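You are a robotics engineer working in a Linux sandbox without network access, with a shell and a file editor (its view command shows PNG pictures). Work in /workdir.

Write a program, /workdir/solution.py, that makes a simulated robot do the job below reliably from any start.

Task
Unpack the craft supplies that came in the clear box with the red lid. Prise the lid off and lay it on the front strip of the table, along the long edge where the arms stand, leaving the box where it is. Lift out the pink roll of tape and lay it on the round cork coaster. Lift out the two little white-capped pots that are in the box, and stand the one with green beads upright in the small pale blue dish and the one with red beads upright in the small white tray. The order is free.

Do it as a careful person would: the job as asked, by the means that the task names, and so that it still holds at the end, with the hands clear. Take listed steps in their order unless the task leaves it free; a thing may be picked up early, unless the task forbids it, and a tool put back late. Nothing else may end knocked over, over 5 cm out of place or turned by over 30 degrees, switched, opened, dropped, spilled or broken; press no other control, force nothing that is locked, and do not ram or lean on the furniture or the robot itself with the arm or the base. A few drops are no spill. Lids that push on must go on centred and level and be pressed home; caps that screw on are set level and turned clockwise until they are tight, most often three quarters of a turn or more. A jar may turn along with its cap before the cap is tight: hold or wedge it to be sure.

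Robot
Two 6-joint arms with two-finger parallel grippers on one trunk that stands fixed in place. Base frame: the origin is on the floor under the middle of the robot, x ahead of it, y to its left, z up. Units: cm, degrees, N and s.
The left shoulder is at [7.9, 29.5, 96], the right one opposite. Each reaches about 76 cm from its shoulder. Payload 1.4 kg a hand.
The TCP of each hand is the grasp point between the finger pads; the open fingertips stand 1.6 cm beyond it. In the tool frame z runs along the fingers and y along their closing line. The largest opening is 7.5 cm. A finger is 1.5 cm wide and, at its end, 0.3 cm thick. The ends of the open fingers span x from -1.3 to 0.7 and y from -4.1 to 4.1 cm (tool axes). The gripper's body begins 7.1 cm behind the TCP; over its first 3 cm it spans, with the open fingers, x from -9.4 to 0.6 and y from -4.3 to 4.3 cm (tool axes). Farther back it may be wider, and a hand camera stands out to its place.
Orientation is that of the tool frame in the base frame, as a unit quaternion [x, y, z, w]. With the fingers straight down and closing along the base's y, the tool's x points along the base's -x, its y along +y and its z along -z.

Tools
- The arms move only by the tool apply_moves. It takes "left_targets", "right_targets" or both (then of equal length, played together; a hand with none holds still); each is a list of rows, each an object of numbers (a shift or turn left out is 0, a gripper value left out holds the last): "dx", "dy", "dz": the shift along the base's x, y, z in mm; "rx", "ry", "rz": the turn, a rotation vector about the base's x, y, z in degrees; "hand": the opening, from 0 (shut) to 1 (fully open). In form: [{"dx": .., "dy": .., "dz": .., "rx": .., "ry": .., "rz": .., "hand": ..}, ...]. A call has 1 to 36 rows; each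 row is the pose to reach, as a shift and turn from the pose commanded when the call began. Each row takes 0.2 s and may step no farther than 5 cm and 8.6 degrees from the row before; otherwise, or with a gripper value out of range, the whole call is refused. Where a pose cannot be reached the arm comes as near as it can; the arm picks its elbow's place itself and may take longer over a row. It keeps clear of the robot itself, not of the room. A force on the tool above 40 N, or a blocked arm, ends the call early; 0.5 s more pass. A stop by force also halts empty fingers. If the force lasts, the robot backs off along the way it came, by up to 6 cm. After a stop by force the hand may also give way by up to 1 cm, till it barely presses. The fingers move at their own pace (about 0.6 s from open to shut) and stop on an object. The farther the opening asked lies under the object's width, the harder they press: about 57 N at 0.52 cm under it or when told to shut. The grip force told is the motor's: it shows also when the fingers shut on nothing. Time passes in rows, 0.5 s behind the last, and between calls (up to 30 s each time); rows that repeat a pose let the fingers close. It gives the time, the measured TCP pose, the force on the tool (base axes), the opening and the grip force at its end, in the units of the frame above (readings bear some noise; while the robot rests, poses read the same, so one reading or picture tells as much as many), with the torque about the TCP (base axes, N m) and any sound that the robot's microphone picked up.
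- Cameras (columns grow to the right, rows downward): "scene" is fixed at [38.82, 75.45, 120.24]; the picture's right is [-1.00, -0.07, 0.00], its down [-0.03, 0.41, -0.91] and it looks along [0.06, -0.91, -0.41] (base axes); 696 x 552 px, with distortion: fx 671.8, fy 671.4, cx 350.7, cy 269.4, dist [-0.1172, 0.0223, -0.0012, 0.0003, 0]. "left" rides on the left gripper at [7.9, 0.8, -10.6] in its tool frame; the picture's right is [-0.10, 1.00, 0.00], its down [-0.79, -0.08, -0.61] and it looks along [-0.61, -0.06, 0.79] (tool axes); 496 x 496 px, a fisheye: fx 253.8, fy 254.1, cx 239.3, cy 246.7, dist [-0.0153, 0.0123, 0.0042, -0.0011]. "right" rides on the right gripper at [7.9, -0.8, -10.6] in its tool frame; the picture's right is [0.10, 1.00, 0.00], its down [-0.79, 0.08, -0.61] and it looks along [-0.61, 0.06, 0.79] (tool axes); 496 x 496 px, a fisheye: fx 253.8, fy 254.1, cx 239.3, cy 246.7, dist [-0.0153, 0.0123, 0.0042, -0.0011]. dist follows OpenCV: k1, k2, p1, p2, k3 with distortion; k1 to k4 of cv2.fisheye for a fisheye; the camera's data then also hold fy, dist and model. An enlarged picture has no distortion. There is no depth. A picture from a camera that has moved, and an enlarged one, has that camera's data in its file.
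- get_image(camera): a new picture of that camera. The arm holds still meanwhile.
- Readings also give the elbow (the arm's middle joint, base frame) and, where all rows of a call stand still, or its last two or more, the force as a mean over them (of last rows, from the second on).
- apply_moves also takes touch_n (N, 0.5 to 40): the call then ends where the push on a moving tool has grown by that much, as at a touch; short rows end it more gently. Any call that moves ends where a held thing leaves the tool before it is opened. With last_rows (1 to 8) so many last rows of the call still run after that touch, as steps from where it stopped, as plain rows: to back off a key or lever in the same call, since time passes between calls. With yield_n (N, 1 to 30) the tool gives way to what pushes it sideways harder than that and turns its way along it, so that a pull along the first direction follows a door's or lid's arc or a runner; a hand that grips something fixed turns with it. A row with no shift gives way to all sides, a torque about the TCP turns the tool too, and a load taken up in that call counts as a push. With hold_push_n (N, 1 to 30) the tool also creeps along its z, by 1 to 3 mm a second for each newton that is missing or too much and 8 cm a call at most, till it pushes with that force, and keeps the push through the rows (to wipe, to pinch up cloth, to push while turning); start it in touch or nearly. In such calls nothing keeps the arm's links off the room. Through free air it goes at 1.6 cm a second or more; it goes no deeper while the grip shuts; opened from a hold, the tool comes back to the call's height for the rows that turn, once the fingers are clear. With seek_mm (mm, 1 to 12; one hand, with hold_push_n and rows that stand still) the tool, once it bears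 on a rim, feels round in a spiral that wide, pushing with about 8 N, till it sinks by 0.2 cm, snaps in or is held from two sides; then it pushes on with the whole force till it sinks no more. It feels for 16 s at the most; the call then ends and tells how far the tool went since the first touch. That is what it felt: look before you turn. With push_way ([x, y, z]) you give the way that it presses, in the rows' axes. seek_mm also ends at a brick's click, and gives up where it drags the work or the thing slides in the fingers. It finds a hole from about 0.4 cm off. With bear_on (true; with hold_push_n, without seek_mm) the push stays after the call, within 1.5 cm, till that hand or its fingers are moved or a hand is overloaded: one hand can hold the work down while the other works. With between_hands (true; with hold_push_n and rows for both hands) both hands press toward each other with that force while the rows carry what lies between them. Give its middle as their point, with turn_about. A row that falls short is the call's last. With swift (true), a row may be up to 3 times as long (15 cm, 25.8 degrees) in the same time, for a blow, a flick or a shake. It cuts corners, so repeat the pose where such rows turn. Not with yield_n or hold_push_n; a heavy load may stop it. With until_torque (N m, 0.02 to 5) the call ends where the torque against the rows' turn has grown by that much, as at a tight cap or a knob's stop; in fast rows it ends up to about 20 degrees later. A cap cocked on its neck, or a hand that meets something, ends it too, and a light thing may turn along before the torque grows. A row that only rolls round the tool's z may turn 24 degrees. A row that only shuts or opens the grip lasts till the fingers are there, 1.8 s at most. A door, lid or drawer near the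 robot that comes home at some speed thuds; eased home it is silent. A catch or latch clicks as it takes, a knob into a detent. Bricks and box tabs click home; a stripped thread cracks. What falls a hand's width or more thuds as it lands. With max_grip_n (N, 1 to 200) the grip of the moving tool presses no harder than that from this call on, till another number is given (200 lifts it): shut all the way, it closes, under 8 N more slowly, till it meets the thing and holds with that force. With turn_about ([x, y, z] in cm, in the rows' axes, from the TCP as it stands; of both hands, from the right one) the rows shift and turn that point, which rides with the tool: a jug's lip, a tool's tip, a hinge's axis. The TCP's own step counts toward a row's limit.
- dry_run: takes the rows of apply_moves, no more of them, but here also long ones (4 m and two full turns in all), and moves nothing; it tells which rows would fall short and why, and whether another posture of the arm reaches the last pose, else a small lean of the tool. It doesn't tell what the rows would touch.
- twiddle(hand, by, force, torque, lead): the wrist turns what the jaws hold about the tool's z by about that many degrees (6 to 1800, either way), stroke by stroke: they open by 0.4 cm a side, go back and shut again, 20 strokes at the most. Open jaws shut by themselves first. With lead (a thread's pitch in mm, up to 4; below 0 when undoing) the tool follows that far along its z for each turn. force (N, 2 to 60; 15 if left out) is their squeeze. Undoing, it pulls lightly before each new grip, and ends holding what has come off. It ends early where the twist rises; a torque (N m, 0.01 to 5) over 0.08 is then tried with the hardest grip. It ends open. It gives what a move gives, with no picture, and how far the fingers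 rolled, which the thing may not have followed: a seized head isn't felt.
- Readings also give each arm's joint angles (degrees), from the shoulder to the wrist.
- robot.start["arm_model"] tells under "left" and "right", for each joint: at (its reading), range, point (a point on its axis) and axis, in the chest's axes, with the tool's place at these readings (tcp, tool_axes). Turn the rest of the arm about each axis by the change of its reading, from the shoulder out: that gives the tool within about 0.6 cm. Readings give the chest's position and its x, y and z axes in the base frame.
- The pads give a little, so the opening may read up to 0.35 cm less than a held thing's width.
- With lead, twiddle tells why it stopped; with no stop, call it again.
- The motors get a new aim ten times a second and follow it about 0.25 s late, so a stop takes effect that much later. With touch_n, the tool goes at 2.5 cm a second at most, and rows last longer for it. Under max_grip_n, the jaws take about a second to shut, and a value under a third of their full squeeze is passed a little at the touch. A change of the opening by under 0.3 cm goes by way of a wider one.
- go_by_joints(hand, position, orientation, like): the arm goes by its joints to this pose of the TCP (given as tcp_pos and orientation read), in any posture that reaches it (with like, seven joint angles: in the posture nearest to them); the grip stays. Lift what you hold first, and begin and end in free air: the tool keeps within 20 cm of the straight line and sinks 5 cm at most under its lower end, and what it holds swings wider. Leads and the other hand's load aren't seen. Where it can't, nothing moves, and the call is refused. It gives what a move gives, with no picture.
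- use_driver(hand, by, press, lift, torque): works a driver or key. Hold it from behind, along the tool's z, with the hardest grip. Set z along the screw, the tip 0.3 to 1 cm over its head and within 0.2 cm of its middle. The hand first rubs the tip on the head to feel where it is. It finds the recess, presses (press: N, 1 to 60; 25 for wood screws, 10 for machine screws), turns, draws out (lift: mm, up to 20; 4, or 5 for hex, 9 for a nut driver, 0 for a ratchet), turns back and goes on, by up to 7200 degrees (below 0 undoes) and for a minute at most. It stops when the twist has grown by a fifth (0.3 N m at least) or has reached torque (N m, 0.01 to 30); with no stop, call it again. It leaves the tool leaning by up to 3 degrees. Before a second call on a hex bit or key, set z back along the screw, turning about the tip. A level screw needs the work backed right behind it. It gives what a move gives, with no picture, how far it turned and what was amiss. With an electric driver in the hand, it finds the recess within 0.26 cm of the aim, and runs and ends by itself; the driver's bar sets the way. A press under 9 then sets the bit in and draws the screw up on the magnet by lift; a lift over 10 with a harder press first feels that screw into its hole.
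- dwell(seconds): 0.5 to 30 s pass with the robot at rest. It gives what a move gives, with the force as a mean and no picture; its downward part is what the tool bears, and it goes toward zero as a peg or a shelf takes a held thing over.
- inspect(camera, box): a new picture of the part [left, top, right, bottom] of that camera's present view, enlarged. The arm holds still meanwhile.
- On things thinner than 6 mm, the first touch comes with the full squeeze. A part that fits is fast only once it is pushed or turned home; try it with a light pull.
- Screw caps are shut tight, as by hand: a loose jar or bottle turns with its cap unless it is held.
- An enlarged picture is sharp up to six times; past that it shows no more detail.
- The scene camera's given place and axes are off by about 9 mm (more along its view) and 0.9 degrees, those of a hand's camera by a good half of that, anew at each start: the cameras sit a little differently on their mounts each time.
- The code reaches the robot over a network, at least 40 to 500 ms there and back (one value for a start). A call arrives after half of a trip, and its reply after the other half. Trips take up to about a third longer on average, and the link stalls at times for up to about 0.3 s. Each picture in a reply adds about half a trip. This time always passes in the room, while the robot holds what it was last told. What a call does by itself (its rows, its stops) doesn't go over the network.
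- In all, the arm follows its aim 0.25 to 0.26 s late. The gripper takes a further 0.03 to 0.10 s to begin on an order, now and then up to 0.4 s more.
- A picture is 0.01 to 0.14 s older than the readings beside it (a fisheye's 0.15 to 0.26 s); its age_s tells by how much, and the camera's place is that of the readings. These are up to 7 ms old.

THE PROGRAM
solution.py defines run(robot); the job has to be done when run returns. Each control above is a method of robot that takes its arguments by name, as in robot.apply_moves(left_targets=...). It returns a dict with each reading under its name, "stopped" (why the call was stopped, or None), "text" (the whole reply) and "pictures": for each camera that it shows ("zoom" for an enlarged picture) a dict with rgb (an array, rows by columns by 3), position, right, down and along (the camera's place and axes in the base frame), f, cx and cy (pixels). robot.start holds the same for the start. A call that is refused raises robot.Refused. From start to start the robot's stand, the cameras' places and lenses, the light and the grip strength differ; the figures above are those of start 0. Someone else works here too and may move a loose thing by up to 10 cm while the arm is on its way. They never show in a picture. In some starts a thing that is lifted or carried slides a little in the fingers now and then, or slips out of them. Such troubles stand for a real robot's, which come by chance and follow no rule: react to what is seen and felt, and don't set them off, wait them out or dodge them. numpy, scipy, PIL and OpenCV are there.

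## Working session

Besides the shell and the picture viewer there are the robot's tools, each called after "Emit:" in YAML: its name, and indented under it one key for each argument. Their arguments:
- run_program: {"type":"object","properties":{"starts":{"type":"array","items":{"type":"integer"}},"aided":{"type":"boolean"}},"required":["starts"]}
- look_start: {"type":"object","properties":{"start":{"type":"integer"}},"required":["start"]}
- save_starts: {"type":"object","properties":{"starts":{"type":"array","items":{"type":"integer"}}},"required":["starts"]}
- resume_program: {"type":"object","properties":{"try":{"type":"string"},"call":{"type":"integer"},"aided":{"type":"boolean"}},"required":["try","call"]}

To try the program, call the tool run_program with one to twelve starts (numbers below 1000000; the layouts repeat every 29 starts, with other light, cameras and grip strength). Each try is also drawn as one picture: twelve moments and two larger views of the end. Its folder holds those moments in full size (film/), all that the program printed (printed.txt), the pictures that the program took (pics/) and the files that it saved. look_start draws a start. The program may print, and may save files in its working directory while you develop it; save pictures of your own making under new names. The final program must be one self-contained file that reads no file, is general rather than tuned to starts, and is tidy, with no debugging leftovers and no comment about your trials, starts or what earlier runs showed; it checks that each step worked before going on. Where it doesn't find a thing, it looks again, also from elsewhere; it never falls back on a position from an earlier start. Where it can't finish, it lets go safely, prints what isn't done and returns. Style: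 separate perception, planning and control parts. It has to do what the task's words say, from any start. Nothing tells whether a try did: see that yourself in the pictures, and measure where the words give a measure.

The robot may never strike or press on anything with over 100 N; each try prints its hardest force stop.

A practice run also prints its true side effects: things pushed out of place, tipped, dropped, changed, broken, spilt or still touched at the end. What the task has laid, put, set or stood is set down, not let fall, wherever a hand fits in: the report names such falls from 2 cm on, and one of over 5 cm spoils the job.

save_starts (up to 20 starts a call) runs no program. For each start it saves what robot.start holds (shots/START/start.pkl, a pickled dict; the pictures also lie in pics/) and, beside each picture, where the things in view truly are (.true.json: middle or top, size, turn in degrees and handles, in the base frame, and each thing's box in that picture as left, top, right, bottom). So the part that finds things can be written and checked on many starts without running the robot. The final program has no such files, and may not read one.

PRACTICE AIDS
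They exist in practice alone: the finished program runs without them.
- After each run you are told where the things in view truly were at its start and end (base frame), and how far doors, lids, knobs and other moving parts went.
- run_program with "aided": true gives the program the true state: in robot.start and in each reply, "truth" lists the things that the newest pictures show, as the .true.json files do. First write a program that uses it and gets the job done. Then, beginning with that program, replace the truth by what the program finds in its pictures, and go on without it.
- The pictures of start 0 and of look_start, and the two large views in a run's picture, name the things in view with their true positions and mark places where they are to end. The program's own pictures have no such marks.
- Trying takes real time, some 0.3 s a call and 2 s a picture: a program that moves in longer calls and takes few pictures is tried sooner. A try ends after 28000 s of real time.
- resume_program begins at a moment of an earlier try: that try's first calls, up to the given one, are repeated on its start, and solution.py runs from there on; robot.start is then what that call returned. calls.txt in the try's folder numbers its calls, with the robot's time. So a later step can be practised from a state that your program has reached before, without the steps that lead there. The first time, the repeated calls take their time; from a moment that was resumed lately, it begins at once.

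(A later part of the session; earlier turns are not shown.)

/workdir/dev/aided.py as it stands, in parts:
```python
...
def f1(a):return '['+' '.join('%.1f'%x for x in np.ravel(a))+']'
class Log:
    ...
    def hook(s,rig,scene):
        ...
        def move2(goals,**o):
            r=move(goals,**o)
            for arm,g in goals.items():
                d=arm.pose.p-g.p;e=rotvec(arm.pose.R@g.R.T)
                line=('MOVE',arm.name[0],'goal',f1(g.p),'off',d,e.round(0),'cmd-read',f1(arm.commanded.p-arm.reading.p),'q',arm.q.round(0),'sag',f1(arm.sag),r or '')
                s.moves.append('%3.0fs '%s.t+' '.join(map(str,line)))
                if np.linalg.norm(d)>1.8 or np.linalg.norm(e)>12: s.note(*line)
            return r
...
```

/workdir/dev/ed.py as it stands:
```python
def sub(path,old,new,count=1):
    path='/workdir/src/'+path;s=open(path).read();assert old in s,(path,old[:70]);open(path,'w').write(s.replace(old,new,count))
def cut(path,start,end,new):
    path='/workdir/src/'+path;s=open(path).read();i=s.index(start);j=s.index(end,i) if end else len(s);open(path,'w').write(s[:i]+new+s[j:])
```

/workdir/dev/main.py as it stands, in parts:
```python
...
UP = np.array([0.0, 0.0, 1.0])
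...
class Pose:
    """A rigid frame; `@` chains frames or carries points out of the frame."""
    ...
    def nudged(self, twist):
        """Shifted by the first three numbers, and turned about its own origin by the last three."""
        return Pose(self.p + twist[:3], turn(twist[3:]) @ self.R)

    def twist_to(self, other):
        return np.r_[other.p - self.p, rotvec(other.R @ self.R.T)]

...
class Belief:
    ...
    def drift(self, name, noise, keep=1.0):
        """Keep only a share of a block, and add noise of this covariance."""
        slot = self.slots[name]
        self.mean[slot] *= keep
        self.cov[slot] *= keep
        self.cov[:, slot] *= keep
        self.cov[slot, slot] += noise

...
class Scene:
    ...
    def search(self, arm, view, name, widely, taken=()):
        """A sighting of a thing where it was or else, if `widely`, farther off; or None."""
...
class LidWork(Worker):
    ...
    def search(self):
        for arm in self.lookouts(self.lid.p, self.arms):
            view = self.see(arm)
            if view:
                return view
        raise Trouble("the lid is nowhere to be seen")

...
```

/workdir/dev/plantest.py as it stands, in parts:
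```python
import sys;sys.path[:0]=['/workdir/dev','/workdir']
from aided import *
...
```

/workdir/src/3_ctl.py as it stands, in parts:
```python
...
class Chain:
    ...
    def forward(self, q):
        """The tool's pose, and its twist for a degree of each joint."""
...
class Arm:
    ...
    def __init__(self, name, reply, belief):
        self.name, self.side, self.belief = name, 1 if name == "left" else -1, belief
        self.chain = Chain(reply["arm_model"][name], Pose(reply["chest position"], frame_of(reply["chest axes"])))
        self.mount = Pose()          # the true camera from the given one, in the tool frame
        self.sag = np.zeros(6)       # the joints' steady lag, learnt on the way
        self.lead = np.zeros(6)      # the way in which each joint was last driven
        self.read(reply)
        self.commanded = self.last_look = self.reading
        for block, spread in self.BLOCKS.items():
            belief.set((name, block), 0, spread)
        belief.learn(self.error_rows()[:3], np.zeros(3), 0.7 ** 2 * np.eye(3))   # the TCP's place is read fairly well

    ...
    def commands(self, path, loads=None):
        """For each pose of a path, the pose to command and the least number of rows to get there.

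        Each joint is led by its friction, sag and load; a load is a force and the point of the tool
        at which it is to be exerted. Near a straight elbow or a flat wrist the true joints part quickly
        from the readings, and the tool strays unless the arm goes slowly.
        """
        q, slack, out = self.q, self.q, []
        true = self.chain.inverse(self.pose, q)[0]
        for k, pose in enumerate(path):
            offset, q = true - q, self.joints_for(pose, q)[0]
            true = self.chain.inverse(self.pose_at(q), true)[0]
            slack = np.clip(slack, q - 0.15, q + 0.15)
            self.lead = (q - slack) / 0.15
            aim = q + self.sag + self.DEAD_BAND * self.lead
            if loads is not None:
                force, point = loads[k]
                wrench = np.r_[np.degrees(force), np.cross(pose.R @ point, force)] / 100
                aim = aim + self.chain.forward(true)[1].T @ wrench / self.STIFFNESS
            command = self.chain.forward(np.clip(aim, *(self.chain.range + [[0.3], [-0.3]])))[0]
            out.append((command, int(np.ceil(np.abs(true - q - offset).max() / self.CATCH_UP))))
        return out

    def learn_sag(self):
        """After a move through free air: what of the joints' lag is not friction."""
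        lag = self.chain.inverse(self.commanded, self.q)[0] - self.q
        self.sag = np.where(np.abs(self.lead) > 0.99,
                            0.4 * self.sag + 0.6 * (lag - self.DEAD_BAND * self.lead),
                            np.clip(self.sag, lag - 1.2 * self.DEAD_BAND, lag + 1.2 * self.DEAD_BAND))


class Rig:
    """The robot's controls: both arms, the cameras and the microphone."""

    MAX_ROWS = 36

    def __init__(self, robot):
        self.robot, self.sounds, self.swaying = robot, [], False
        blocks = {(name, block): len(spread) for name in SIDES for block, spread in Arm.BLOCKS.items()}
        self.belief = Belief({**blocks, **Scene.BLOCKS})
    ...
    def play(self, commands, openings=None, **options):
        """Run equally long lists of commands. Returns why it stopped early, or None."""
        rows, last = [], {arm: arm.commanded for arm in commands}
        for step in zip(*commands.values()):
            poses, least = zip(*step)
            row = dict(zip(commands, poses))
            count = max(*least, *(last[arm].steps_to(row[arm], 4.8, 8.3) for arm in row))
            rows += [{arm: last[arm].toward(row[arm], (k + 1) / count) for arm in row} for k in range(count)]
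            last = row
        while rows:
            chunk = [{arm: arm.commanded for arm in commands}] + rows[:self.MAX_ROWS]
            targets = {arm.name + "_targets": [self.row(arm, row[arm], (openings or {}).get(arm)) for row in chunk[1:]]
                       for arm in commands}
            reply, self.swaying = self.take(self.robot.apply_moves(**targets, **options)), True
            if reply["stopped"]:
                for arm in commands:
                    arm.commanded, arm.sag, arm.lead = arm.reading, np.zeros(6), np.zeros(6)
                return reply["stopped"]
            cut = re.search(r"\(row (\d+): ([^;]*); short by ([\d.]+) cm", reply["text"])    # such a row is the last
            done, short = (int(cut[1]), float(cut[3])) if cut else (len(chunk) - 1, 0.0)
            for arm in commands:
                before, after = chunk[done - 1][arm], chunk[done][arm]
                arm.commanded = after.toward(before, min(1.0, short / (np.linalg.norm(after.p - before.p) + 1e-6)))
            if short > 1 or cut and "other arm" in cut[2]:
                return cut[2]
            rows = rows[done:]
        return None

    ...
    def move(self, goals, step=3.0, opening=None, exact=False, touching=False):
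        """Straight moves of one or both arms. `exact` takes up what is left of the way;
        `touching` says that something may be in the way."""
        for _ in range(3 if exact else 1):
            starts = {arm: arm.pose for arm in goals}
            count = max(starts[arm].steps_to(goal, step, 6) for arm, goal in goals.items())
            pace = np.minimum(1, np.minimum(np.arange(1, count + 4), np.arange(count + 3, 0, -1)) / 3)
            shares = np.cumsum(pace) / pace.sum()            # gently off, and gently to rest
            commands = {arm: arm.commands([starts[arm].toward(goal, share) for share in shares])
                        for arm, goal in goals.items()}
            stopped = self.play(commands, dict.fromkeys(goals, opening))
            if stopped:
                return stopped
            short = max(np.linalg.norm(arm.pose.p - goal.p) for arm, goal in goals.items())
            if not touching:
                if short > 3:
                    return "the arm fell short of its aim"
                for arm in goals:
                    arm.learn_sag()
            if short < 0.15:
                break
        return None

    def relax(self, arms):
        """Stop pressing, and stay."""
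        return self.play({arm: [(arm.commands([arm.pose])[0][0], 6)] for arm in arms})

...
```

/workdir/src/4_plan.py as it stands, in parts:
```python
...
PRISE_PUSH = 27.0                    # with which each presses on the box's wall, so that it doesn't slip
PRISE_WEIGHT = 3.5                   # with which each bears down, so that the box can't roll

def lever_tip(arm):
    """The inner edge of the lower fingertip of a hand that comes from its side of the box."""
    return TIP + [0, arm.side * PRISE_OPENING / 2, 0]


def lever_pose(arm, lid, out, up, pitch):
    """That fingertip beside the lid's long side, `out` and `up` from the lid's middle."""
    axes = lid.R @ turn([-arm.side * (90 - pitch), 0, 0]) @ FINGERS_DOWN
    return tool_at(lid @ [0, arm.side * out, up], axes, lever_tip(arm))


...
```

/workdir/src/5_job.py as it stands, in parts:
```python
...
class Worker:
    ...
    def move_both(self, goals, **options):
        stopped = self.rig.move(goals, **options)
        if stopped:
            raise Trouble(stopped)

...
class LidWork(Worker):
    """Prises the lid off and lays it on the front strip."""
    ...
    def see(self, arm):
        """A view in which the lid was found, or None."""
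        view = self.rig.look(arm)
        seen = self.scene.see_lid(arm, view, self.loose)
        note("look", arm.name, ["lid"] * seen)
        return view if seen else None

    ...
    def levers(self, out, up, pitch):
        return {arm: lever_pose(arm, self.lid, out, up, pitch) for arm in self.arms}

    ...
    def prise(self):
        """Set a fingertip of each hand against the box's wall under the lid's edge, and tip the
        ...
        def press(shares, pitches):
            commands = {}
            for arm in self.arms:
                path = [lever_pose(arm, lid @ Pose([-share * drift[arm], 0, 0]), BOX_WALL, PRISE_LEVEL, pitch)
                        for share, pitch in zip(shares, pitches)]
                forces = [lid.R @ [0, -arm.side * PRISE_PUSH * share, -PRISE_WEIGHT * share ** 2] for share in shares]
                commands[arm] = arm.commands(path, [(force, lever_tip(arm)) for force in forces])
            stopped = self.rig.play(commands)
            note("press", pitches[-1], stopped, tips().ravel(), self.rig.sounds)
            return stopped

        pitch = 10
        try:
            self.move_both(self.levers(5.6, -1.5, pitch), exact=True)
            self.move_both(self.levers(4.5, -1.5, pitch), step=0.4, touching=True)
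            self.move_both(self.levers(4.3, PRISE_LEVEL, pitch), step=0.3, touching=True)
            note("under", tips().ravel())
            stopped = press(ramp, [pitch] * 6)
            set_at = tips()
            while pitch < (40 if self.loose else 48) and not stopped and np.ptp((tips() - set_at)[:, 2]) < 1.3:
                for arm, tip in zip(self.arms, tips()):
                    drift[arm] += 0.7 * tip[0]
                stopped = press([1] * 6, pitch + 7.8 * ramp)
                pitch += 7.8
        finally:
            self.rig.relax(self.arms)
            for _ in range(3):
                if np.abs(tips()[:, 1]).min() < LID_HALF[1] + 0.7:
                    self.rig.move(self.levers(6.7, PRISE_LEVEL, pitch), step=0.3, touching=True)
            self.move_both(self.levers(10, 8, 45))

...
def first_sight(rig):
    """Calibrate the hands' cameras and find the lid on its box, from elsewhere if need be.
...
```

```bash
cd /workdir; cut -c1-210 runs/040_start101/notes.txt | head -90
```

```text
  0s v-1 mount [ 0.46  0.29 -0.2 ] 0.12
  0s v-1 mount [-0.4   0.    0.46] 0.14
  0s v-1 start [46.37  2.65 79.39] table 73.44 ['li2', 'li1']
  6s v0 look l li3 fix [-0.0 0.6 -0.1 -1.0 0.1 -0.1] err [0.4 0.6] +-0.0 z-0.4
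  6s v1 look r li2 fix [0.1 0.2 -0.3 -0.7 0.1 -0.5] err [0.4 0.5] +-0.0 z-0.3
 10s v2 look l li7 fix [0.1 0.3 -0.1 -0.1 0.3 -0.0] err [0.4 0.5] +-0.0 z-0.3
 10s v3 look r li3 fix [0.3 -0.1 -0.1 0.0 0.0 -0.2] err [0.4 0.5] +-0.0 z-0.3
 13s v4 look l li3 fix [-0.1 0.2 0.0 0.1 0.2 -0.2] err [0.4 0.5] +-0.0 z-0.3
 13s v5 look r li0 fix [0.0 -0.0 -0.1 0.0 0.1 -0.1] err [0.4 0.5] +-0.0 z-0.3
 22s v5 under [ 0.02  4.38 -1.35 -0.24 -4.57 -1.32]
 24s v5 press 10 None [-0.28  4.04 -1.27 -0.52 -3.82 -1.29] []
 26s v5 press 17.80 None [-0.2   3.92 -1.21 -0.47 -3.8  -1.24] []
 28s v5    TRUE box [46.4, 1.7, 77.0] 1 0
 28s v5    TRUE tape [41.9, 1.6, 75.1] -89 0
 28s v5    TRUE green [46.6, 1.7, 76.6] -89 0
 28s v5 press 25.60 None [ 0.14  3.89 -1.12 -0.05 -3.78 -1.2 ] []
 30s v5 press 33.40 None [ 0.16  3.84 -1.08 -0.   -3.7  -1.16] []
 32s v5    TRUE red [51.4, 1.9, 76.7] -89 1
 32s v5 press 41.20 None [ 0.14  3.76 -2.01  0.41 -3.5  -1.87] ['pop']
 37s v5 TXT None ['heard: snap']
 39s v5 PRINT A step failed: the lid has not come loose
 43s v6 look l li6 fix [-0.3 -0.2 -0.0 -0.1 0.2 -0.6] err [-0.1 0.7] +-0.0 z-0.3
 43s v7 look r li9 fix [-0.4 0.2 0.0 0.1 0.4 0.2] err [0.0 0.7] +-0.0 z-0.3
 47s v8 look l li7 fix [-0.1 0.3 -0.1 0.2 -0.0 -0.0] err [0.0 0.7] +-0.0 z-0.3
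 47s v9 look r li2 fix [-0.0 -0.1 -0.1 -0.1 -0.1 -0.2] err [0.0 0.7] +-0.0 z-0.3
 51s v10 look l li6 fix [-0.1 0.3 -0.0 0.2 0.1 -0.1] err [0.0 0.7] +-0.0 z-0.3
 51s v11 look r li1 fix [-0.1 -0.1 -0.0 -0.0 0.1 -0.1] err [0.0 0.7] +-0.0 z-0.3
 60s v11 under [-0.11  4.59 -1.5  -0.13 -4.48 -1.5 ]
 62s v11 press 10 None [-0.37  4.12 -1.42 -0.4  -3.84 -1.44] ['pop', 'snap']
 64s v11 press 17.80 None [-0.3   3.98 -1.3  -0.35 -3.87 -1.35] ['pop', 'snap']
 66s v11    TRUE box [46.9, 1.5, 77.0] 1 0
 66s v11    TRUE tape [42.4, 1.4, 75.1] -89 0
 66s v11    TRUE green [47.1, 1.5, 76.6] -89 0
 66s v11 press 25.60 None [ 0.06  3.94 -1.2   0.09 -3.78 -1.32] ['pop', 'snap']
 68s v11 press 33.40 None [ 0.06  3.89 -1.17  0.11 -3.76 -1.25] ['pop', 'snap']
 70s v11 TXT stopped in row 6 (left hand): the arm was blocked (hand on something outside); the commanded pose is now the measured one []
 70s v11 press 41.20 stopped in row 6 (left hand): the arm was blocked (hand on something outside); the commanded pose is now the measured one [-0.09  4.35 -1.52  0.09 -4.31 -1.95] ['pop', 'snap']
 77s v11 PRINT A step failed: the lid has not come loose
 81s v12 look l li5 fix [-0.3 -0.1 0.0 -0.0 0.1 -0.4] err [-0.2 0.9] +-0.0 z-0.2
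 81s v13 look r li10 fix [-0.3 0.3 0.1 0.3 0.2 0.2] err [-0.2 0.9] +-0.0 z-0.2
 85s v14 look l li3 fix [0.0 0.1 -0.1 0.3 -0.0 -0.0] err [-0.2 0.9] +-0.0 z-0.2
 85s v15 look r li2 fix [-0.1 -0.0 -0.1 -0.2 -0.1 -0.2] err [-0.2 0.9] +-0.0 z-0.2
 89s v16 look l li11 fix [-0.3 0.3 0.1 0.2 0.1 -0.2] err [-0.2 0.9] +-0.0 z-0.2
 89s v17 look r li1 fix [-0.1 -0.0 -0.0 -0.1 0.0 -0.1] err [-0.2 0.9] +-0.0 z-0.2
 96s v17    TRUE red [51.7, 1.5, 76.6] -89 0
 98s v17 under [-0.04  4.48 -1.3  -0.21 -4.5  -1.41]
100s v17 press 10 None [-0.1   4.01 -1.21 -0.37 -3.87 -1.35] ['pop', 'snap']
102s v17 press 17.80 None [-0.14  3.89 -1.09 -0.43 -3.88 -1.27] ['pop', 'snap']
104s v17 press 25.60 None [-0.17  3.81 -0.94 -0.45 -3.87 -1.22] ['pop', 'snap']
106s v17 press 33.40 None [-0.21  3.78 -0.94 -0.47 -3.92 -1.14] ['pop', 'snap', 'pop']
108s v17 press 41.20 None [-0.36  3.52 -0.89 -0.57 -4.09 -1.16] ['pop', 'snap', 'pop']
110s v17    TRUE box [44.9, 0.9, 77.0] -1 0
110s v17    TRUE tape [40.4, 0.9, 75.1] -91 0
110s v17    TRUE green [45.2, 0.9, 76.6] -91 0
110s v17    TRUE red [49.8, 0.8, 76.6] -91 0
114s v17 MOVE r goal [46.6 -3.9 81.6] off [-2.4  -1.18  0.93] [-1.  2.  5.] cmd-read [0.2 -0.5 0.2] q [16. 51. 81. 38. 41. 15.] sag [-0.4 -1.1 -1.5 11.7 1.2 -8.6] 
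116s v17 MOVE l goal [46.7 12.0 90.5] off [-1.83  0.73  0.87] [-0.  2. -4.] cmd-read [0.0 0.7 0.2] q [10. 48. 63. 69. 46.  7.] sag [-0.4 -0.5 -1.2 8.1 1.3 -6.0] the arm fell short of its aim
116s v17 MOVE r goal [46.6 -7.0 90.5] off [-2.85 -1.12  1.42] [-1.  3.  6.] cmd-read [0.1 -0.7 0.1] q [13. 43. 70. 62. 44.  9.] sag [-0.4 -1.1 -1.5 11.7 1.2 -8.6] the arm fell short of its aim
116s v17 PRINT A step failed: the arm fell short of its aim
119s v17 MOVE l goal [28.0 33.0 95.9] off [-2.7   0.31  1.82] [-1.  7. -6.] cmd-read [-0.5 0.7 -0.3] q [ -2.   4. 103.  84.  90.  -9.] sag [-0.4 -0.5 -1.2 8.1 1.3 -6.0] the arm fell short of its aim
119s v17 PRINT A step failed: the arm fell short of its aim
122s v17 MOVE r goal [37.5 -10.5 91.4] off [-3.36 -2.78  2.46] [-3.  8.  9.] cmd-read [-0.3 -0.4 -0.2] q [28. 26. 83. 74. 90. 18.] sag [-0.4 -1.1 -1.5 11.7 1.2 -8.6] the arm fell short of its aim
122s v17 PRINT A step failed: the arm fell short of its aim
124s v17 MOVE r goal [37.5 -10.5 91.4] off [-3.35 -2.7   2.27] [-3.  8.  9.] cmd-read [-0.1 -0.4 -0.8] q [28. 26. 83. 74. 90. 18.] sag [-0.4 -1.1 -1.5 11.7 1.2 -8.6] the arm fell short of its aim
124s v17 PRINT A step failed: the arm fell short of its aim
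126s v17 MOVE r goal [37.5 -10.5 91.4] off [-3.23 -2.67  2.4 ] [-3.  8.  9.] cmd-read [-0.2 -0.5 -0.9] q [28. 26. 83. 74. 90. 18.] sag [-0.4 -1.1 -1.5 11.7 1.2 -8.6] the arm fell short of its aim
126s v17 PRINT A step failed: the arm fell short of its aim
128s v17 MOVE r goal [37.5 -10.5 91.4] off [-3.29 -2.74  2.18] [-4.  8.  8.] cmd-read [-0.2 -0.4 -0.7] q [28. 26. 83. 74. 90. 18.] sag [-0.4 -1.1 -1.5 11.7 1.2 -8.6] the arm fell short of its aim
128s v17 PRINT A step failed: the arm fell short of its aim
131s v17 MOVE r goal [28.0 -33.0 95.9] off [-4.14  0.01  2.58] [3. 9. 8.] cmd-read [-0.4 -0.4 -0.4] q [ -9.  -1. 106.  83.  87. -18.] sag [-0.4 -1.1 -1.5 11.7 1.2 -8.6] the arm fell short of its aim
131s v17 PRINT Not done: lid on the front strip, pot of red beads at the tray, pot of green beads at the dish, roll of tape at the coaster
```

```bash
cd /workdir; for s in 105 110 111 112 113 114 115; do echo == $s; grep -E "press|under|TXT|MOVE" runs/040_start$s/notes.txt | cut -c1-170; done
```

```text
== 105
 22s v5 under [-0.38  4.35 -1.48 -0.06 -4.39 -1.3 ]
 24s v5 press 10 None [-0.57  3.7  -1.46 -0.3  -3.62 -1.21] []
 26s v5 press 17.80 None [-0.39  3.62 -1.41 -0.2  -3.67 -1.18] []
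 28s v5 press 25.60 None [-0.13  3.58 -1.42  0.17 -3.6  -1.13] []
 30s v5 press 33.40 None [-0.05  3.63 -1.42  0.27 -3.45 -1.1 ] []
 32s v5 press 41.20 None [ 0.22  4.04 -2.21  0.54 -2.83 -1.01] ['pop']
 38s v5 TXT None ['heard: snap']
 63s v11 under [-0.27  4.32 -1.32 -0.18 -4.45 -1.54]
 65s v11 press 10 None [-0.41  3.66 -1.31 -0.4  -3.68 -1.47] ['pop', 'snap']
 67s v11 press 17.80 None [-0.24  3.5  -1.25 -0.28 -3.7  -1.41] ['pop', 'snap']
 69s v11 press 25.60 None [-0.19  3.51 -1.22 -0.15 -3.66 -1.39] ['pop', 'snap']
 72s v11 press 33.40 None [-0.12  3.52 -1.22 -0.01 -3.57 -1.35] ['pop', 'snap']
 74s v11 TXT stopped in row 6 (left hand): the arm was blocked (hand on something outside); the commanded pose is now the measured one []
 74s v11 press 41.20 stopped in row 6 (left hand): the arm was blocked (hand on something outside); the commanded pose is now the measured one [-0.19  4.27 -2.   -0.13 -4
105s v17 under [-0.05  4.4  -1.49 -0.09 -4.4  -1.22]
107s v17 press 10 None [-0.1   3.71 -1.5  -0.14 -3.66 -1.16] ['pop', 'snap']
109s v17 press 17.80 None [-0.11  3.59 -1.44 -0.21 -3.67 -0.99] ['pop', 'snap']
111s v17 press 25.60 None [-0.12  3.57 -1.39 -0.17 -3.68 -0.97] ['pop', 'snap']
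113s v17 press 33.40 None [-0.12  3.54 -1.37 -0.11 -3.65 -0.94] ['pop', 'snap', 'pop']
115s v17 press 41.20 None [-0.41  3.73 -2.14 -0.2  -3.36 -1.  ] ['pop', 'snap', 'pop']
123s v17 MOVE r goal [47.0 -1.6 90.5] off [-1.77 -0.86  0.89] [-0.  1.  4.] cmd-read [0.1 -0.8 0.3] q [21. 43. 71. 48. 47. 22.] sag [-0.3 -0.9 0.2 3.7 1.5 -2.5] 
127s v17 MOVE r goal [28.0 -33.0 95.9] off [-1.68  0.05  1.04] [1. 3. 2.] cmd-read [-0.4 -0.7 -0.4] q [ -7.  -3. 110.  74.  89. -10.] sag [0.1 -0.5 0.9 0.6 2.0 -0.8] 
== 110
 23s v5 under [-0.05  4.5  -1.33 -0.08 -4.35 -1.29]
 25s v5 press 10 None [-0.21  4.   -1.31 -0.26 -3.8  -1.17] []
 27s v5 press 17.80 None [-0.12  3.9  -1.25 -0.21 -3.8  -1.09] []
 30s v5 press 25.60 None [-0.03  3.81 -1.19 -0.05 -3.74 -1.05] []
 32s v5 press 33.40 None [ 0.04  3.76 -1.17  0.04 -3.68 -1.01] ['pop']
 34s v5 press 41.20 None [ 0.36  3.77 -1.79  0.31 -3.38 -0.96] ['pop']
== 111
 25s v5 under [ 0.01  4.48 -1.08 -0.09 -4.35 -1.34]
 28s v5 press 10 None [-0.11  3.81 -1.02 -0.46 -3.76 -1.24] []
 30s v5 press 17.80 None [-0.04  3.82 -0.96 -0.42 -3.71 -1.13] []
 32s v5 press 25.60 None [ 0.08  3.9  -0.96 -0.23 -3.56 -1.08] ['pop']
 34s v5 press 33.40 None [ 0.12  3.89 -0.95 -0.15 -3.47 -1.04] ['pop']
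 36s v5 TXT stopped in row 6 (left hand): the arm was blocked (hand on something outside); the commanded pose is now the measured one []
 36s v5 press 41.20 stopped in row 6 (left hand): the arm was blocked (hand on something outside); the commanded pose is now the measured one [ 0.14  4.53 -1.34 -0.49 -4.
== 112
 22s v5 under [-0.1   4.51 -1.26  0.08 -4.45 -1.14]
 24s v5 press 10 None [-0.15  4.15 -1.2  -0.13 -4.14 -1.06] []
 25s v5 press 17.80 None [-0.09  4.11 -1.12 -0.06 -4.05 -0.99] []
 27s v5 press 25.60 None [ 0.04  4.06 -1.06 -0.03 -3.96 -0.9 ] []
 29s v5 press 33.40 None [ 0.12  3.96 -1.04  0.01 -3.86 -0.84] ['pop']
 31s v5 press 41.20 None [ 0.22  3.87 -1.11  0.05 -3.78 -0.82] ['pop']
== 113
 19s v5 under [ 0.01  4.42 -1.25 -0.18 -4.44 -1.32]
 21s v5 press 10 None [-0.29  3.72 -1.22 -0.53 -3.91 -1.25] []
 23s v5 press 17.80 None [-0.16  3.69 -1.17 -0.42 -3.8  -1.15] []
 25s v5 press 25.60 None [ 0.3   3.66 -1.09 -0.04 -3.72 -1.09] []
 27s v5 press 33.40 None [ 0.4   3.6  -1.1   0.02 -3.6  -1.05] ['pop']
 29s v5 press 41.20 None [ 0.67  3.71 -1.87  0.14 -3.25 -1.14] ['pop']
 34s v5 TXT None ['heard: snap']
 57s v11 under [-0.08  4.39 -1.22 -0.06 -4.37 -1.32]
 59s v11 press 10 None [-0.47  3.66 -1.21 -0.39 -3.88 -1.26] ['pop', 'snap']
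 60s v11 press 17.80 None [-0.3   3.62 -1.04 -0.24 -3.76 -1.11] ['pop', 'snap']
 62s v11 press 25.60 None [-0.04  3.54 -0.94 -0.   -3.65 -1.03] ['pop', 'snap']
 64s v11 press 33.40 None [ 0.15  3.5  -1.01  0.15 -3.54 -0.99] ['pop', 'snap', 'pop']
 66s v11 press 41.20 None [ 0.21  3.43 -0.97  0.18 -3.48 -0.97] ['pop', 'snap', 'pop']
== 114
 22s v5 under [-0.24  4.41 -1.42 -0.49 -4.43 -1.37]
 24s v5 press 10 None [-0.46  3.92 -1.33 -0.75 -3.93 -1.32] []
 25s v5 press 17.80 None [-0.2   3.96 -1.27 -0.52 -3.81 -1.26] []
 27s v5 press 25.60 None [ 0.14  3.84 -1.23 -0.21 -3.83 -1.18] []
 29s v5 press 33.40 None [ 0.24  3.79 -1.18 -0.12 -3.78 -1.18] ['pop']
 31s v5 press 41.20 None [ 0.34  3.66 -1.17 -0.02 -3.75 -1.23] ['pop']
== 115
 26s v5 under [-0.22  4.45 -1.22 -0.1  -4.47 -1.28]
 28s v5 press 10 None [-0.23  4.12 -1.08 -0.05 -3.93 -1.2 ] []
 30s v5 press 17.80 None [-0.25  3.9  -1.    0.   -4.04 -1.1 ] []
 32s v5 press 25.60 None [-0.22  3.85 -0.85  0.17 -3.95 -1.05] []
 34s v5 press 33.40 None [-0.14  3.73 -0.76  0.35 -3.87 -1.02] ['pop']
 36s v5 press 41.20 None [-0.09  3.62 -0.71  0.46 -3.83 -1.  ] ['pop']
```

```bash
cd /workdir; sed -n '1,60p' runs/040_start101/moves.txt | grep ' r ' | cut -c1-190 | sed -n '3,8p;17,26p'; python - <<'EOF'
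import re,glob,numpy as np
S=[];Q=[]
for f in glob.glob('/workdir/runs/040_start1[01]*/moves.txt'):
    if '101' in f: continue
    for l in open(f):
        m=re.search(r'q \[([^\]]*)\] sag \[([^\]]*)\]',l);Q.append([float(x) for x in m[1].split()]);S.append([float(x) for x in m[2].split()])
S=np.array(S);Q=np.array(Q);np.set_printoptions(precision=1,suppress=True)
for name,k in (('q5>35',Q[:,4]>35),('q5<35',Q[:,4]<=35)):print(name,k.sum());print(np.percentile(S[k],[1,10,50,90,99],axis=0))
EOF
```

```text
 12s MOVE r goal [46.3 -5.0 83.5] off [0.17 0.   0.05] [-0. -0. -0.] cmd-read [-0.6 0.1 -0.5] q [11. 53. 97. -8. 16. 38.] sag [0.0 0.1 -0.0 -0.1 -0.3 -0.2] 
 18s MOVE r goal [46.3 -4.2 80.7] off [-0.12  0.01 -0.08] [0. 0. 0.] cmd-read [0.1 0.1 0.4] q [ 11.  59.  99. -29.  13.  49.] sag [-0.1 0.1 -0.1 0.5 -0.3 -0.3] 
 20s MOVE r goal [46.3 -3.1 80.7] off [-0.11 -0.21 -0.04] [0. 0. 0.] cmd-read [0.1 0.3 -0.4] q [ 13.  60.  99. -32.  14.  52.] sag [-0.1 0.1 -0.1 0.5 -0.3 -0.3] 
 22s MOVE r goal [46.3 -2.9 81.2] off [-0.19 -0.27 -0.37] [0. 1. 0.] cmd-read [0.1 0.3 0.6] q [ 13.  60.  99. -31.  14.  53.] sag [-0.1 0.1 -0.1 0.5 -0.3 -0.3] 
 37s MOVE r goal [46.3 -3.9 81.5] off [-0.33 -0.2  -0.26] [-0.  1.  0.] cmd-read [0.2 0.0 0.6] q [16. 50. 86. 26. 42. 23.] sag [-0.1 0.1 -0.1 0.5 -0.3 -0.3] 
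 39s MOVE r goal [46.3 -7.0 90.4] off [-0.21 -0.06 -0.37] [0. 1. 0.] cmd-read [0.3 -0.2 0.9] q [14. 41. 78. 47. 44. 19.] sag [-0.0 -0.0 -0.4 0.6 -0.1 -0.2] 
 79s MOVE r goal [46.5 -7.8 90.5] off [0.15 0.36 0.22] [ 1. -1. -0.] cmd-read [-0.2 -0.6 -0.9] q [ 9. 43. 84. 35. 27. 19.] sag [-0.2 -0.0 -0.4 1.7 1.6 -1.2] 
 83s MOVE r goal [46.6 -6.2 85.7] off [0.06 0.22 0.17] [ 0. -0. -0.] cmd-read [-0.3 -0.4 -1.0] q [10. 48. 91. 14. 21. 26.] sag [-0.3 0.2 -0.9 3.1 1.7 -2.2] 
 87s MOVE r goal [46.6 -5.0 83.6] off [ 0.37  0.17 -0.13] [ 0. -0. -1.] cmd-read [-0.5 -0.3 -0.9] q [10. 54. 95. -9. 16. 39.] sag [-0.3 0.1 -1.6 6.0 1.3 -4.3] 
 94s MOVE r goal [46.6 -4.3 80.8] off [-0.16 -0.05 -0.3 ] [-0.  0.  0.] cmd-read [0.0 -0.4 0.3] q [ 11.  60.  96. -23.  13.  46.] sag [-0.4 -1.1 -1.5 11.7 1.2 -8.6] 
 96s MOVE r goal [46.6 -3.2 80.8] off [-0.13 -0.05  0.05] [0. 0. 0.] cmd-read [-0.0 -0.3 -0.8] q [ 12.  60.  96. -27.  13.  50.] sag [-0.4 -1.1 -1.5 11.7 1.2 -8.6] 
 98s MOVE r goal [46.6 -3.0 81.3] off [-0.17 -0.18 -0.45] [-0.  1.  0.] cmd-read [0.0 -0.1 0.4] q [ 12.  60.  96. -25.  14.  49.] sag [-0.4 -1.1 -1.5 11.7 1.2 -8.6] 
114s MOVE r goal [46.6 -3.9 81.6] off [-2.4  -1.18  0.93] [-1.  2.  5.] cmd-read [0.2 -0.5 0.2] q [16. 51. 81. 38. 41. 15.] sag [-0.4 -1.1 -1.5 11.7 1.2 -8.6] 
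116s MOVE r goal [46.6 -7.0 90.5] off [-2.85 -1.12  1.42] [-1.  3.  6.] cmd-read [0.1 -0.7 0.1] q [13. 43. 70. 62. 44.  9.] sag [-0.4 -1.1 -1.5 11.7 1.2 -8.6] the arm fell short of its aim
122s MOVE r goal [37.5 -10.5 91.4] off [-3.36 -2.78  2.46] [-3.  8.  9.] cmd-read [-0.3 -0.4 -0.2] q [28. 26. 83. 74. 90. 18.] sag [-0.4 -1.1 -1.5 11.7 1.2 -8.6] the arm fell short of its ai
124s MOVE r goal [37.5 -10.5 91.4] off [-3.35 -2.7   2.27] [-3.  8.  9.] cmd-read [-0.1 -0.4 -0.8] q [28. 26. 83. 74. 90. 18.] sag [-0.4 -1.1 -1.5 11.7 1.2 -8.6] the arm fell short of its ai
q5>35 425
[[-0.5 -4.  -1.5 -6.6 -0.3 -0.9]
 [-0.1 -0.9 -0.5 -1.4 -0.1 -0.2]
 [ 0.  -0.1  0.   0.   0.1  0. ]
 [ 0.2  0.2  2.3  0.5  2.2  0.4]
 [ 0.3  1.4  8.3  2.   2.5  1.4]]
q5<35 120
[[-0.5 -1.7 -1.7 -1.3 -0.4 -5.5]
 [-0.1 -0.2 -0.4 -0.7 -0.3 -0.9]
 [-0.   0.  -0.1 -0.2 -0.1  0.1]
 [ 0.1  0.2  0.2  1.3  0.1  0.7]
 [ 0.1  0.3  0.4  7.3  2.1  1. ]]
```

```bash
cd /workdir; cat > /tmp/e2.py <<'EOF'
import sys;sys.path.insert(0,'/workdir/dev')
from ed import *
sub('3_ctl.py','''        self.sag = np.zeros(6)       # the joints' steady lag, learnt on the way
''','')
sub('3_ctl.py','aim = q + self.sag + self.DEAD_BAND * self.lead','aim = q + self.DEAD_BAND * self.lead')
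sub('3_ctl.py','Each joint is led by its friction, sag and load;','Each joint is led by its friction and its load;')
cut('3_ctl.py','    def learn_sag(self):','class Rig:','''    def learn_sag(self):
        """After a move through free air: what of the tool's lag is not friction is taken out of the
        record of the commanded pose, so that the next commands lead by as much."""
        pose, jacobian = self.chain.forward(self.q + self.DEAD_BAND * self.lead)
        friction = jacobian * self.DEAD_BAND * np.where(np.abs(self.lead) > 0.99, 0.35, 1.0)
        sag = np.diag(np.repeat([0.3, 0.5], 3) ** 2)
        twist = sag @ np.linalg.solve(sag + friction @ friction.T, self.commanded.twist_to(pose))
        self.commanded = self.commanded.nudged(np.clip(twist, -1.5, 1.5))


''')
sub('3_ctl.py','arm.commanded, arm.sag, arm.lead = arm.reading, np.zeros(6), np.zeros(6)','arm.commanded, arm.lead = arm.reading, np.zeros(6)')
sub('3_ctl.py','''                if short > 3:
                    return "the arm fell short of its aim"
                for arm in goals:
                    arm.learn_sag()
''','''                for arm in goals:
                    arm.learn_sag()
                if short > 3:
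                    self.relax(goals)
                    return "the arm fell short of its aim"
''')
sub('4_plan.py','''PRISE_WEIGHT = 3.5 ''','''PRISE_EASED = 0.7                    # the share of that push which is kept once the lid is loose
PRISE_WEIGHT = 3.5 ''')
sub('5_job.py','''                stopped = press([1] * 6, pitch + 7.8 * ramp)
                pitch += 7.8
''','''                eased = PRISE_EASED if self.loose else 1.0
                stopped = press(share + (eased - share) * ramp, pitch + 7.8 * ramp)
                pitch, share = pitch + 7.8, eased
''')
sub('5_job.py','''        pitch = 10
''','''        pitch, share = 10, 1.0
''')
sub('5_job.py','''lid @ Pose([-share * drift[arm], 0, 0])''','''lid @ Pose([-drift[arm], 0, 0])''')
sub('5_job.py','''                        for share, pitch in zip(shares, pitches)]
                forces''','''                        for pitch in pitches]
                forces''')
EOF
python /tmp/e2.py; sed -i "s/,'sag',f1(arm.sag),r or '')/,r or '')/" dev/aided.py; sh dev/build.sh
cat > dev/bench.py <<'EOF'
import aided,main
from aided import *
def bench(trials):
  def job(robot):
    rig=Rig(robot);scene=first_sight(rig);main.note('hook',rig,scene);L=main.note.__self__
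    W=LidWork(rig,scene);arms=rig.arms;out=open('bench.txt','w');tr=[]
    def box():t=L.truth['food box'];return np.r_[t['centre'],t['yaw']]
    def note(*a):
        L.note(*a)
        if a[0] in('under','press'):
            t=a[1] if a[0]=='under' else a[3]
            tr.append((a[1] if a[0]=='press' else 0,t[2],t[5],box()[2]-77,L.truth['lid']['centre'][2]-79.9,L.truth['lid']['tilt'],W.loose,a[0]=='press' and a[2]))
    main.note=note
    def home():
        for k in range(3):
            W.move_both(W.levers(7,3,35));[W.see(a) for a in arms]
            W.move_both(W.levers(4.2,2.5,35));W.move_both(W.levers(4.2,0.9,35),step=.5,touching=True)
            ramp=np.r_[np.linspace(0,1,5),1,1,.5,0]
            rig.play({a:a.commands([lever_pose(a,W.lid,4.2,0.8,35)]*len(ramp),[(-UP*s*(16+5*k),lever_tip(a)) for s in ramp]) for a in arms})
            W.move_both(W.levers(4.2,2.5,35),touching=True)
            if not W.loose:return True
    base={k:getattr(main,k) for k in dir(main) if k.startswith('PRISE_')}
    for T in trials:
        for k,v in base.items():setattr(main,k,T.get(k[6:].lower(),v))
        b0=box();tr.clear()
        try:W.prise()
        except Trouble as e:print(e,file=out)
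        if not tr:continue
        pop=[t[0] for t in tr if t[6]]
        print(*T.values(),'POP' if W.loose else 'SNP' if pop else 'no ','%d/%d'%(pop[0] if pop else 0,tr[-1][0]),'lift %.1f,%.1f'%(tr[0][3],max(t[3] for t in tr[1:])),'lid',f1([t[4] for t in tr[2:]]),'end %.1f'%(L.truth['lid']['centre'][2]-79.9),'box',f1((box()-b0)[[0,1,3]]),f1(tr[0][1:3])+f1(tr[-1][1:3]),(tr[-1][7] or '')[:45],file=out,flush=True)
        if W.loose and not home():print('could not press home',file=out,flush=True);break
  return lambda robot:aided.run(robot,job)
EOF
cat > solution.py <<'EOF'
import sys;sys.path.insert(0,'/workdir/dev')
from bench import bench
run=bench([dict(level=l,weight=w,eased=e) for e in (0.7,1.0) for l,w in ((-.7,4.1),(-.45,4.7),(-.95,3.5),(-.2,5.3))])
EOF
```

```text
(no output)
```

Emit:
run_program:
  starts: [101,105,113,110]
  aided: true

```text
start 101: the program ran to its end; ended at 395 s after 264 calls; force stops 0; side effects: kit box was pushed out of place; picture: runs/041_start101/film.png
truly, at the start (base frame, cm): food box middle [46.0, 2.0, 77.0], turned 0.0 degrees; roll of washi tape middle [41.5, 2.0, 75.1], turned -90.0 degrees; round cork coaster middle [58.0, -10.0, 74.2], turned -90.0 degrees; pot of green drills middle [46.2, 2.0, 76.6], turned -90.0 degrees; small glazed dish middle [60.2, 2.2, 74.8], turned -90.0 degrees; pot of red drills middle [50.8, 2.0, 76.6], turned -90.0 degrees; white drill tray middle [62.0, 13.5, 74.5], turned -96.0 degrees; lid middle [46.0, 2.0, 79.9], turned 0.0 degrees; pink drill pen middle [57.0, 12.5, 74.6], turned -87.0 degrees; multi-placer of the pink drill pen middle [57.3, 6.5, 74.4], turned -87.0 degrees; lid of the clear wax pot middle [59.8, 24.0, 75.4], turned -90.0 degrees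; piece of pink wax middle [59.8, 24.0, 74.8], turned -40.0 degrees; clear wax pot middle [59.8, 24.0, 74.7], turned -90.0 degrees; blue drill pen middle [58.5, -30.0, 74.6], turned -102.0 degrees; lid of the clear wax pot middle [61.5, 28.5, 75.4], turned -90.0 degrees; piece of pink wax middle [61.5, 28.5, 74.8], turned -65.0 degrees
truly, at the end (base frame, cm): food box middle [51.0, 0.2, 77.0], turned 2.0 degrees; roll of washi tape middle [46.5, 0.0, 75.1], turned -88.0 degrees; round cork coaster middle [58.0, -10.0, 74.2], turned -90.0 degrees; pot of green drills middle [51.2, 0.2, 76.6], turned -87.0 degrees; small glazed dish middle [62.4, 2.3, 74.8], turned -85.0 degrees; pot of red drills middle [55.8, 0.4, 76.6], turned -88.0 degrees; white drill tray middle [62.0, 13.5, 74.5], turned -96.0 degrees; lid middle [51.0, 0.2, 79.9], turned 2.0 degrees; multi-placer of the pink drill pen middle [57.3, 6.5, 74.4], turned -87.0 degrees; pink drill pen middle [57.0, 12.5, 74.6], turned -87.0 degrees; lid of the clear wax pot middle [59.8, 24.0, 75.4], turned -90.0 degrees; piece of pink wax middle [59.8, 24.0, 74.8], turned -40.0 degrees; clear wax pot middle [59.8, 24.0, 74.7], turned -90.0 degrees; black pointed tweezers middle [75.7, 7.0, 74.0], turned -90.0 degrees; upper arm of the tweezers middle [77.0, 7.0, 74.3], turned to -0.0 degrees (shut 0.0, open 3.0); lid of the clear wax pot middle [61.5, 28.5, 75.4], turned -90.0 degrees
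truly, parts that move: upper arm of the tweezers turns from 0 (shut) to 3 (open) degrees: -0 at the start, -0 to -0 on the way, -0 at the end

start 105: the program ran to its end; ended at 407 s after 244 calls; force stops 0; side effects: none; picture: runs/041_start105/film.png
truly, at the start (base frame, cm): food box middle [46.0, 7.0, 77.0], turned 0.0 degrees; roll of washi tape middle [41.5, 7.0, 75.1], turned -90.0 degrees; round cork coaster middle [58.0, -5.0, 74.2], turned -90.0 degrees; pot of green drills middle [46.2, 7.0, 76.6], turned -90.0 degrees; small glazed dish middle [60.2, 7.2, 74.8], turned -90.0 degrees; pot of red drills middle [50.8, 7.0, 76.6], turned -90.0 degrees; white drill tray middle [62.0, 18.5, 74.5], turned -96.0 degrees; lid middle [46.0, 7.0, 79.9], turned 0.0 degrees; pink drill pen middle [57.0, 17.5, 74.6], turned -87.0 degrees; lid of the clear wax pot middle [59.8, 29.0, 75.4], turned -90.0 degrees; piece of pink wax middle [59.8, 29.0, 74.8], turned -40.0 degrees; clear wax pot middle [59.8, 29.0, 74.7], turned -90.0 degrees; lid of the clear wax pot middle [61.5, 33.5, 75.4], turned -90.0 degrees; piece of pink wax middle [61.5, 33.5, 74.8], turned -65.0 degrees; clear wax pot middle [61.5, 33.5, 74.7], turned -90.0 degrees; cream drawstring pouch middle [64.8, 42.8, 75.3]
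truly, at the end (base frame, cm): food box middle [50.3, 7.0, 77.0], turned 0.0 degrees; roll of washi tape middle [45.8, 6.9, 75.1], turned -90.0 degrees; round cork coaster middle [58.0, -5.0, 74.2], turned -90.0 degrees; pot of green drills middle [50.5, 6.9, 76.6], turned -90.0 degrees; small glazed dish middle [61.8, 7.4, 74.8], turned -90.0 degrees; pot of red drills middle [55.1, 7.0, 76.6], turned -90.0 degrees; white drill tray middle [62.0, 18.5, 74.5], turned -96.0 degrees; lid middle [50.3, 7.0, 79.9], turned 0.0 degrees; multi-placer of the pink drill pen middle [57.3, 11.5, 74.4], turned -87.0 degrees; pink drill pen middle [57.0, 17.5, 74.6], turned -87.0 degrees; lid of the clear wax pot middle [59.8, 29.0, 75.4], turned -90.0 degrees; piece of pink wax middle [59.8, 29.0, 74.8], turned -40.0 degrees; clear wax pot middle [59.8, 29.0, 74.7], turned -90.0 degrees; lid of the clear wax pot middle [61.5, 33.5, 75.4], turned -90.0 degrees; piece of pink wax middle [61.5, 33.5, 74.8], turned -65.0 degrees; clear wax pot middle [61.5, 33.5, 74.7], turned -90.0 degrees

start 113: the program ran to its end; ended at 387 s after 254 calls; force stops 0; side effects: none; picture: runs/041_start113/film.png
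truly, at the start (base frame, cm): food box middle [46.0, 2.0, 77.0], turned 0.0 degrees; roll of washi tape middle [41.5, 2.0, 75.1], turned -90.0 degrees; round cork coaster middle [58.0, -10.0, 74.2], turned -90.0 degrees; pot of green drills middle [46.2, 2.0, 76.6], turned -90.0 degrees; small glazed dish middle [60.2, 2.2, 74.8], turned -90.0 degrees; pot of red drills middle [50.8, 2.0, 76.6], turned -90.0 degrees; white drill tray middle [62.0, 13.5, 74.5], turned -96.0 degrees; lid middle [46.0, 2.0, 79.9], turned 0.0 degrees; pink drill pen middle [57.0, 12.5, 74.6], turned -87.0 degrees; lid of the clear wax pot middle [59.8, 24.0, 75.4], turned -90.0 degrees; piece of pink wax middle [59.8, 24.0, 74.8], turned -40.0 degrees; clear wax pot middle [59.8, 24.0, 74.7], turned -90.0 degrees; lid of the clear wax pot middle [61.5, 28.5, 75.4], turned -90.0 degrees; piece of pink wax middle [61.5, 28.5, 74.8], turned -65.0 degrees; clear wax pot middle [61.5, 28.5, 74.7], turned -90.0 degrees; blue drill pen middle [58.5, -30.0, 74.6], turned -102.0 degrees
truly, at the end (base frame, cm): food box middle [50.9, 1.9, 77.0], turned 0.0 degrees; roll of washi tape middle [46.5, 1.8, 75.1], turned -90.0 degrees; round cork coaster middle [58.0, -10.0, 74.2], turned -90.0 degrees; pot of green drills middle [51.2, 1.8, 76.6], turned -90.0 degrees; small glazed dish middle [62.3, 2.3, 74.8], turned -90.0 degrees; pot of red drills middle [55.8, 1.8, 76.6], turned -90.0 degrees; white drill tray middle [62.0, 13.5, 74.5], turned -96.0 degrees; lid middle [50.9, 1.9, 80.1], turned 0.0 degrees; pink drill pen middle [57.0, 12.5, 74.6], turned -87.0 degrees; multi-placer of the pink drill pen middle [57.3, 6.5, 74.4], turned -87.0 degrees; lid of the clear wax pot middle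 [59.8, 24.0, 75.4], turned -90.0 degrees; piece of pink wax middle [59.8, 24.0, 74.8], turned -40.0 degrees; clear wax pot middle [59.8, 24.0, 74.7], turned -90.0 degrees; lid of the clear wax pot middle [61.5, 28.5, 75.4], turned -90.0 degrees; piece of pink wax middle [61.5, 28.5, 74.8], turned -65.0 degrees; clear wax pot middle [61.5, 28.5, 74.7], turned -90.0 degrees

start 110: the program ran to its end; ended at 454 s after 258 calls; force stops 0; side effects: none; picture: runs/041_start110/film.png
truly, at the start (base frame, cm): food box middle [41.0, 2.0, 77.0], turned 0.0 degrees; roll of washi tape middle [36.5, 2.0, 75.1], turned -90.0 degrees; round cork coaster middle [53.0, -10.0, 74.2], turned -90.0 degrees; pot of green drills middle [41.2, 2.0, 76.6], turned -90.0 degrees; small glazed dish middle [55.2, 2.2, 74.8], turned -90.0 degrees; pot of red drills middle [45.8, 2.0, 76.6], turned -90.0 degrees; white drill tray middle [57.0, 13.5, 74.5], turned -96.0 degrees; lid middle [41.0, 2.0, 79.9], turned 0.0 degrees; pink drill pen middle [52.0, 12.5, 74.6], turned -87.0 degrees; lid of the clear wax pot middle [54.8, 24.0, 75.4], turned -90.0 degrees; piece of pink wax middle [54.8, 24.0, 74.8], turned -40.0 degrees; clear wax pot middle [54.8, 24.0, 74.7], turned -90.0 degrees; blue drill pen middle [53.5, -30.0, 74.6], turned -102.0 degrees; lid of the clear wax pot middle [56.5, 28.5, 75.4], turned -90.0 degrees; piece of pink wax middle [56.5, 28.5, 74.8], turned -65.0 degrees; clear wax pot middle [56.5, 28.5, 74.7], turned -90.0 degrees
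truly, at the end (base frame, cm): food box middle [44.7, -0.3, 77.0], turned 2.0 degrees; roll of washi tape middle [40.2, -0.4, 75.1], turned -88.0 degrees; round cork coaster middle [53.0, -10.0, 74.2], turned -90.0 degrees; pot of green drills middle [44.9, -0.3, 76.6], turned -88.0 degrees; small glazed dish middle [55.9, 2.3, 74.8], turned -87.0 degrees; pot of red drills middle [49.5, -0.1, 76.6], turned -88.0 degrees; white drill tray middle [57.0, 13.5, 74.5], turned -96.0 degrees; lid middle [44.7, -0.3, 79.9], turned 2.0 degrees; multi-placer of the pink drill pen middle [52.3, 6.5, 74.4], turned -87.0 degrees; pink drill pen middle [52.0, 12.5, 74.6], turned -87.0 degrees; lid of the clear wax pot middle [54.8, 24.0, 75.4], turned -90.0 degrees; piece of pink wax middle [54.8, 24.0, 74.8], turned -40.0 degrees; clear wax pot middle [54.8, 24.0, 74.7], turned -90.0 degrees; blue drill pen middle [53.5, -30.0, 74.6], turned -102.0 degrees; lid of the clear wax pot middle [56.5, 28.5, 75.4], turned -90.0 degrees; black pointed tweezers middle [70.7, 7.0, 74.0], turned -90.0 degrees
truly, parts that move: upper arm of the tweezers turns from 0 (shut) to 3 (open) degrees: -0 at the start, -0 to -0 on the way, -0 at the end
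```

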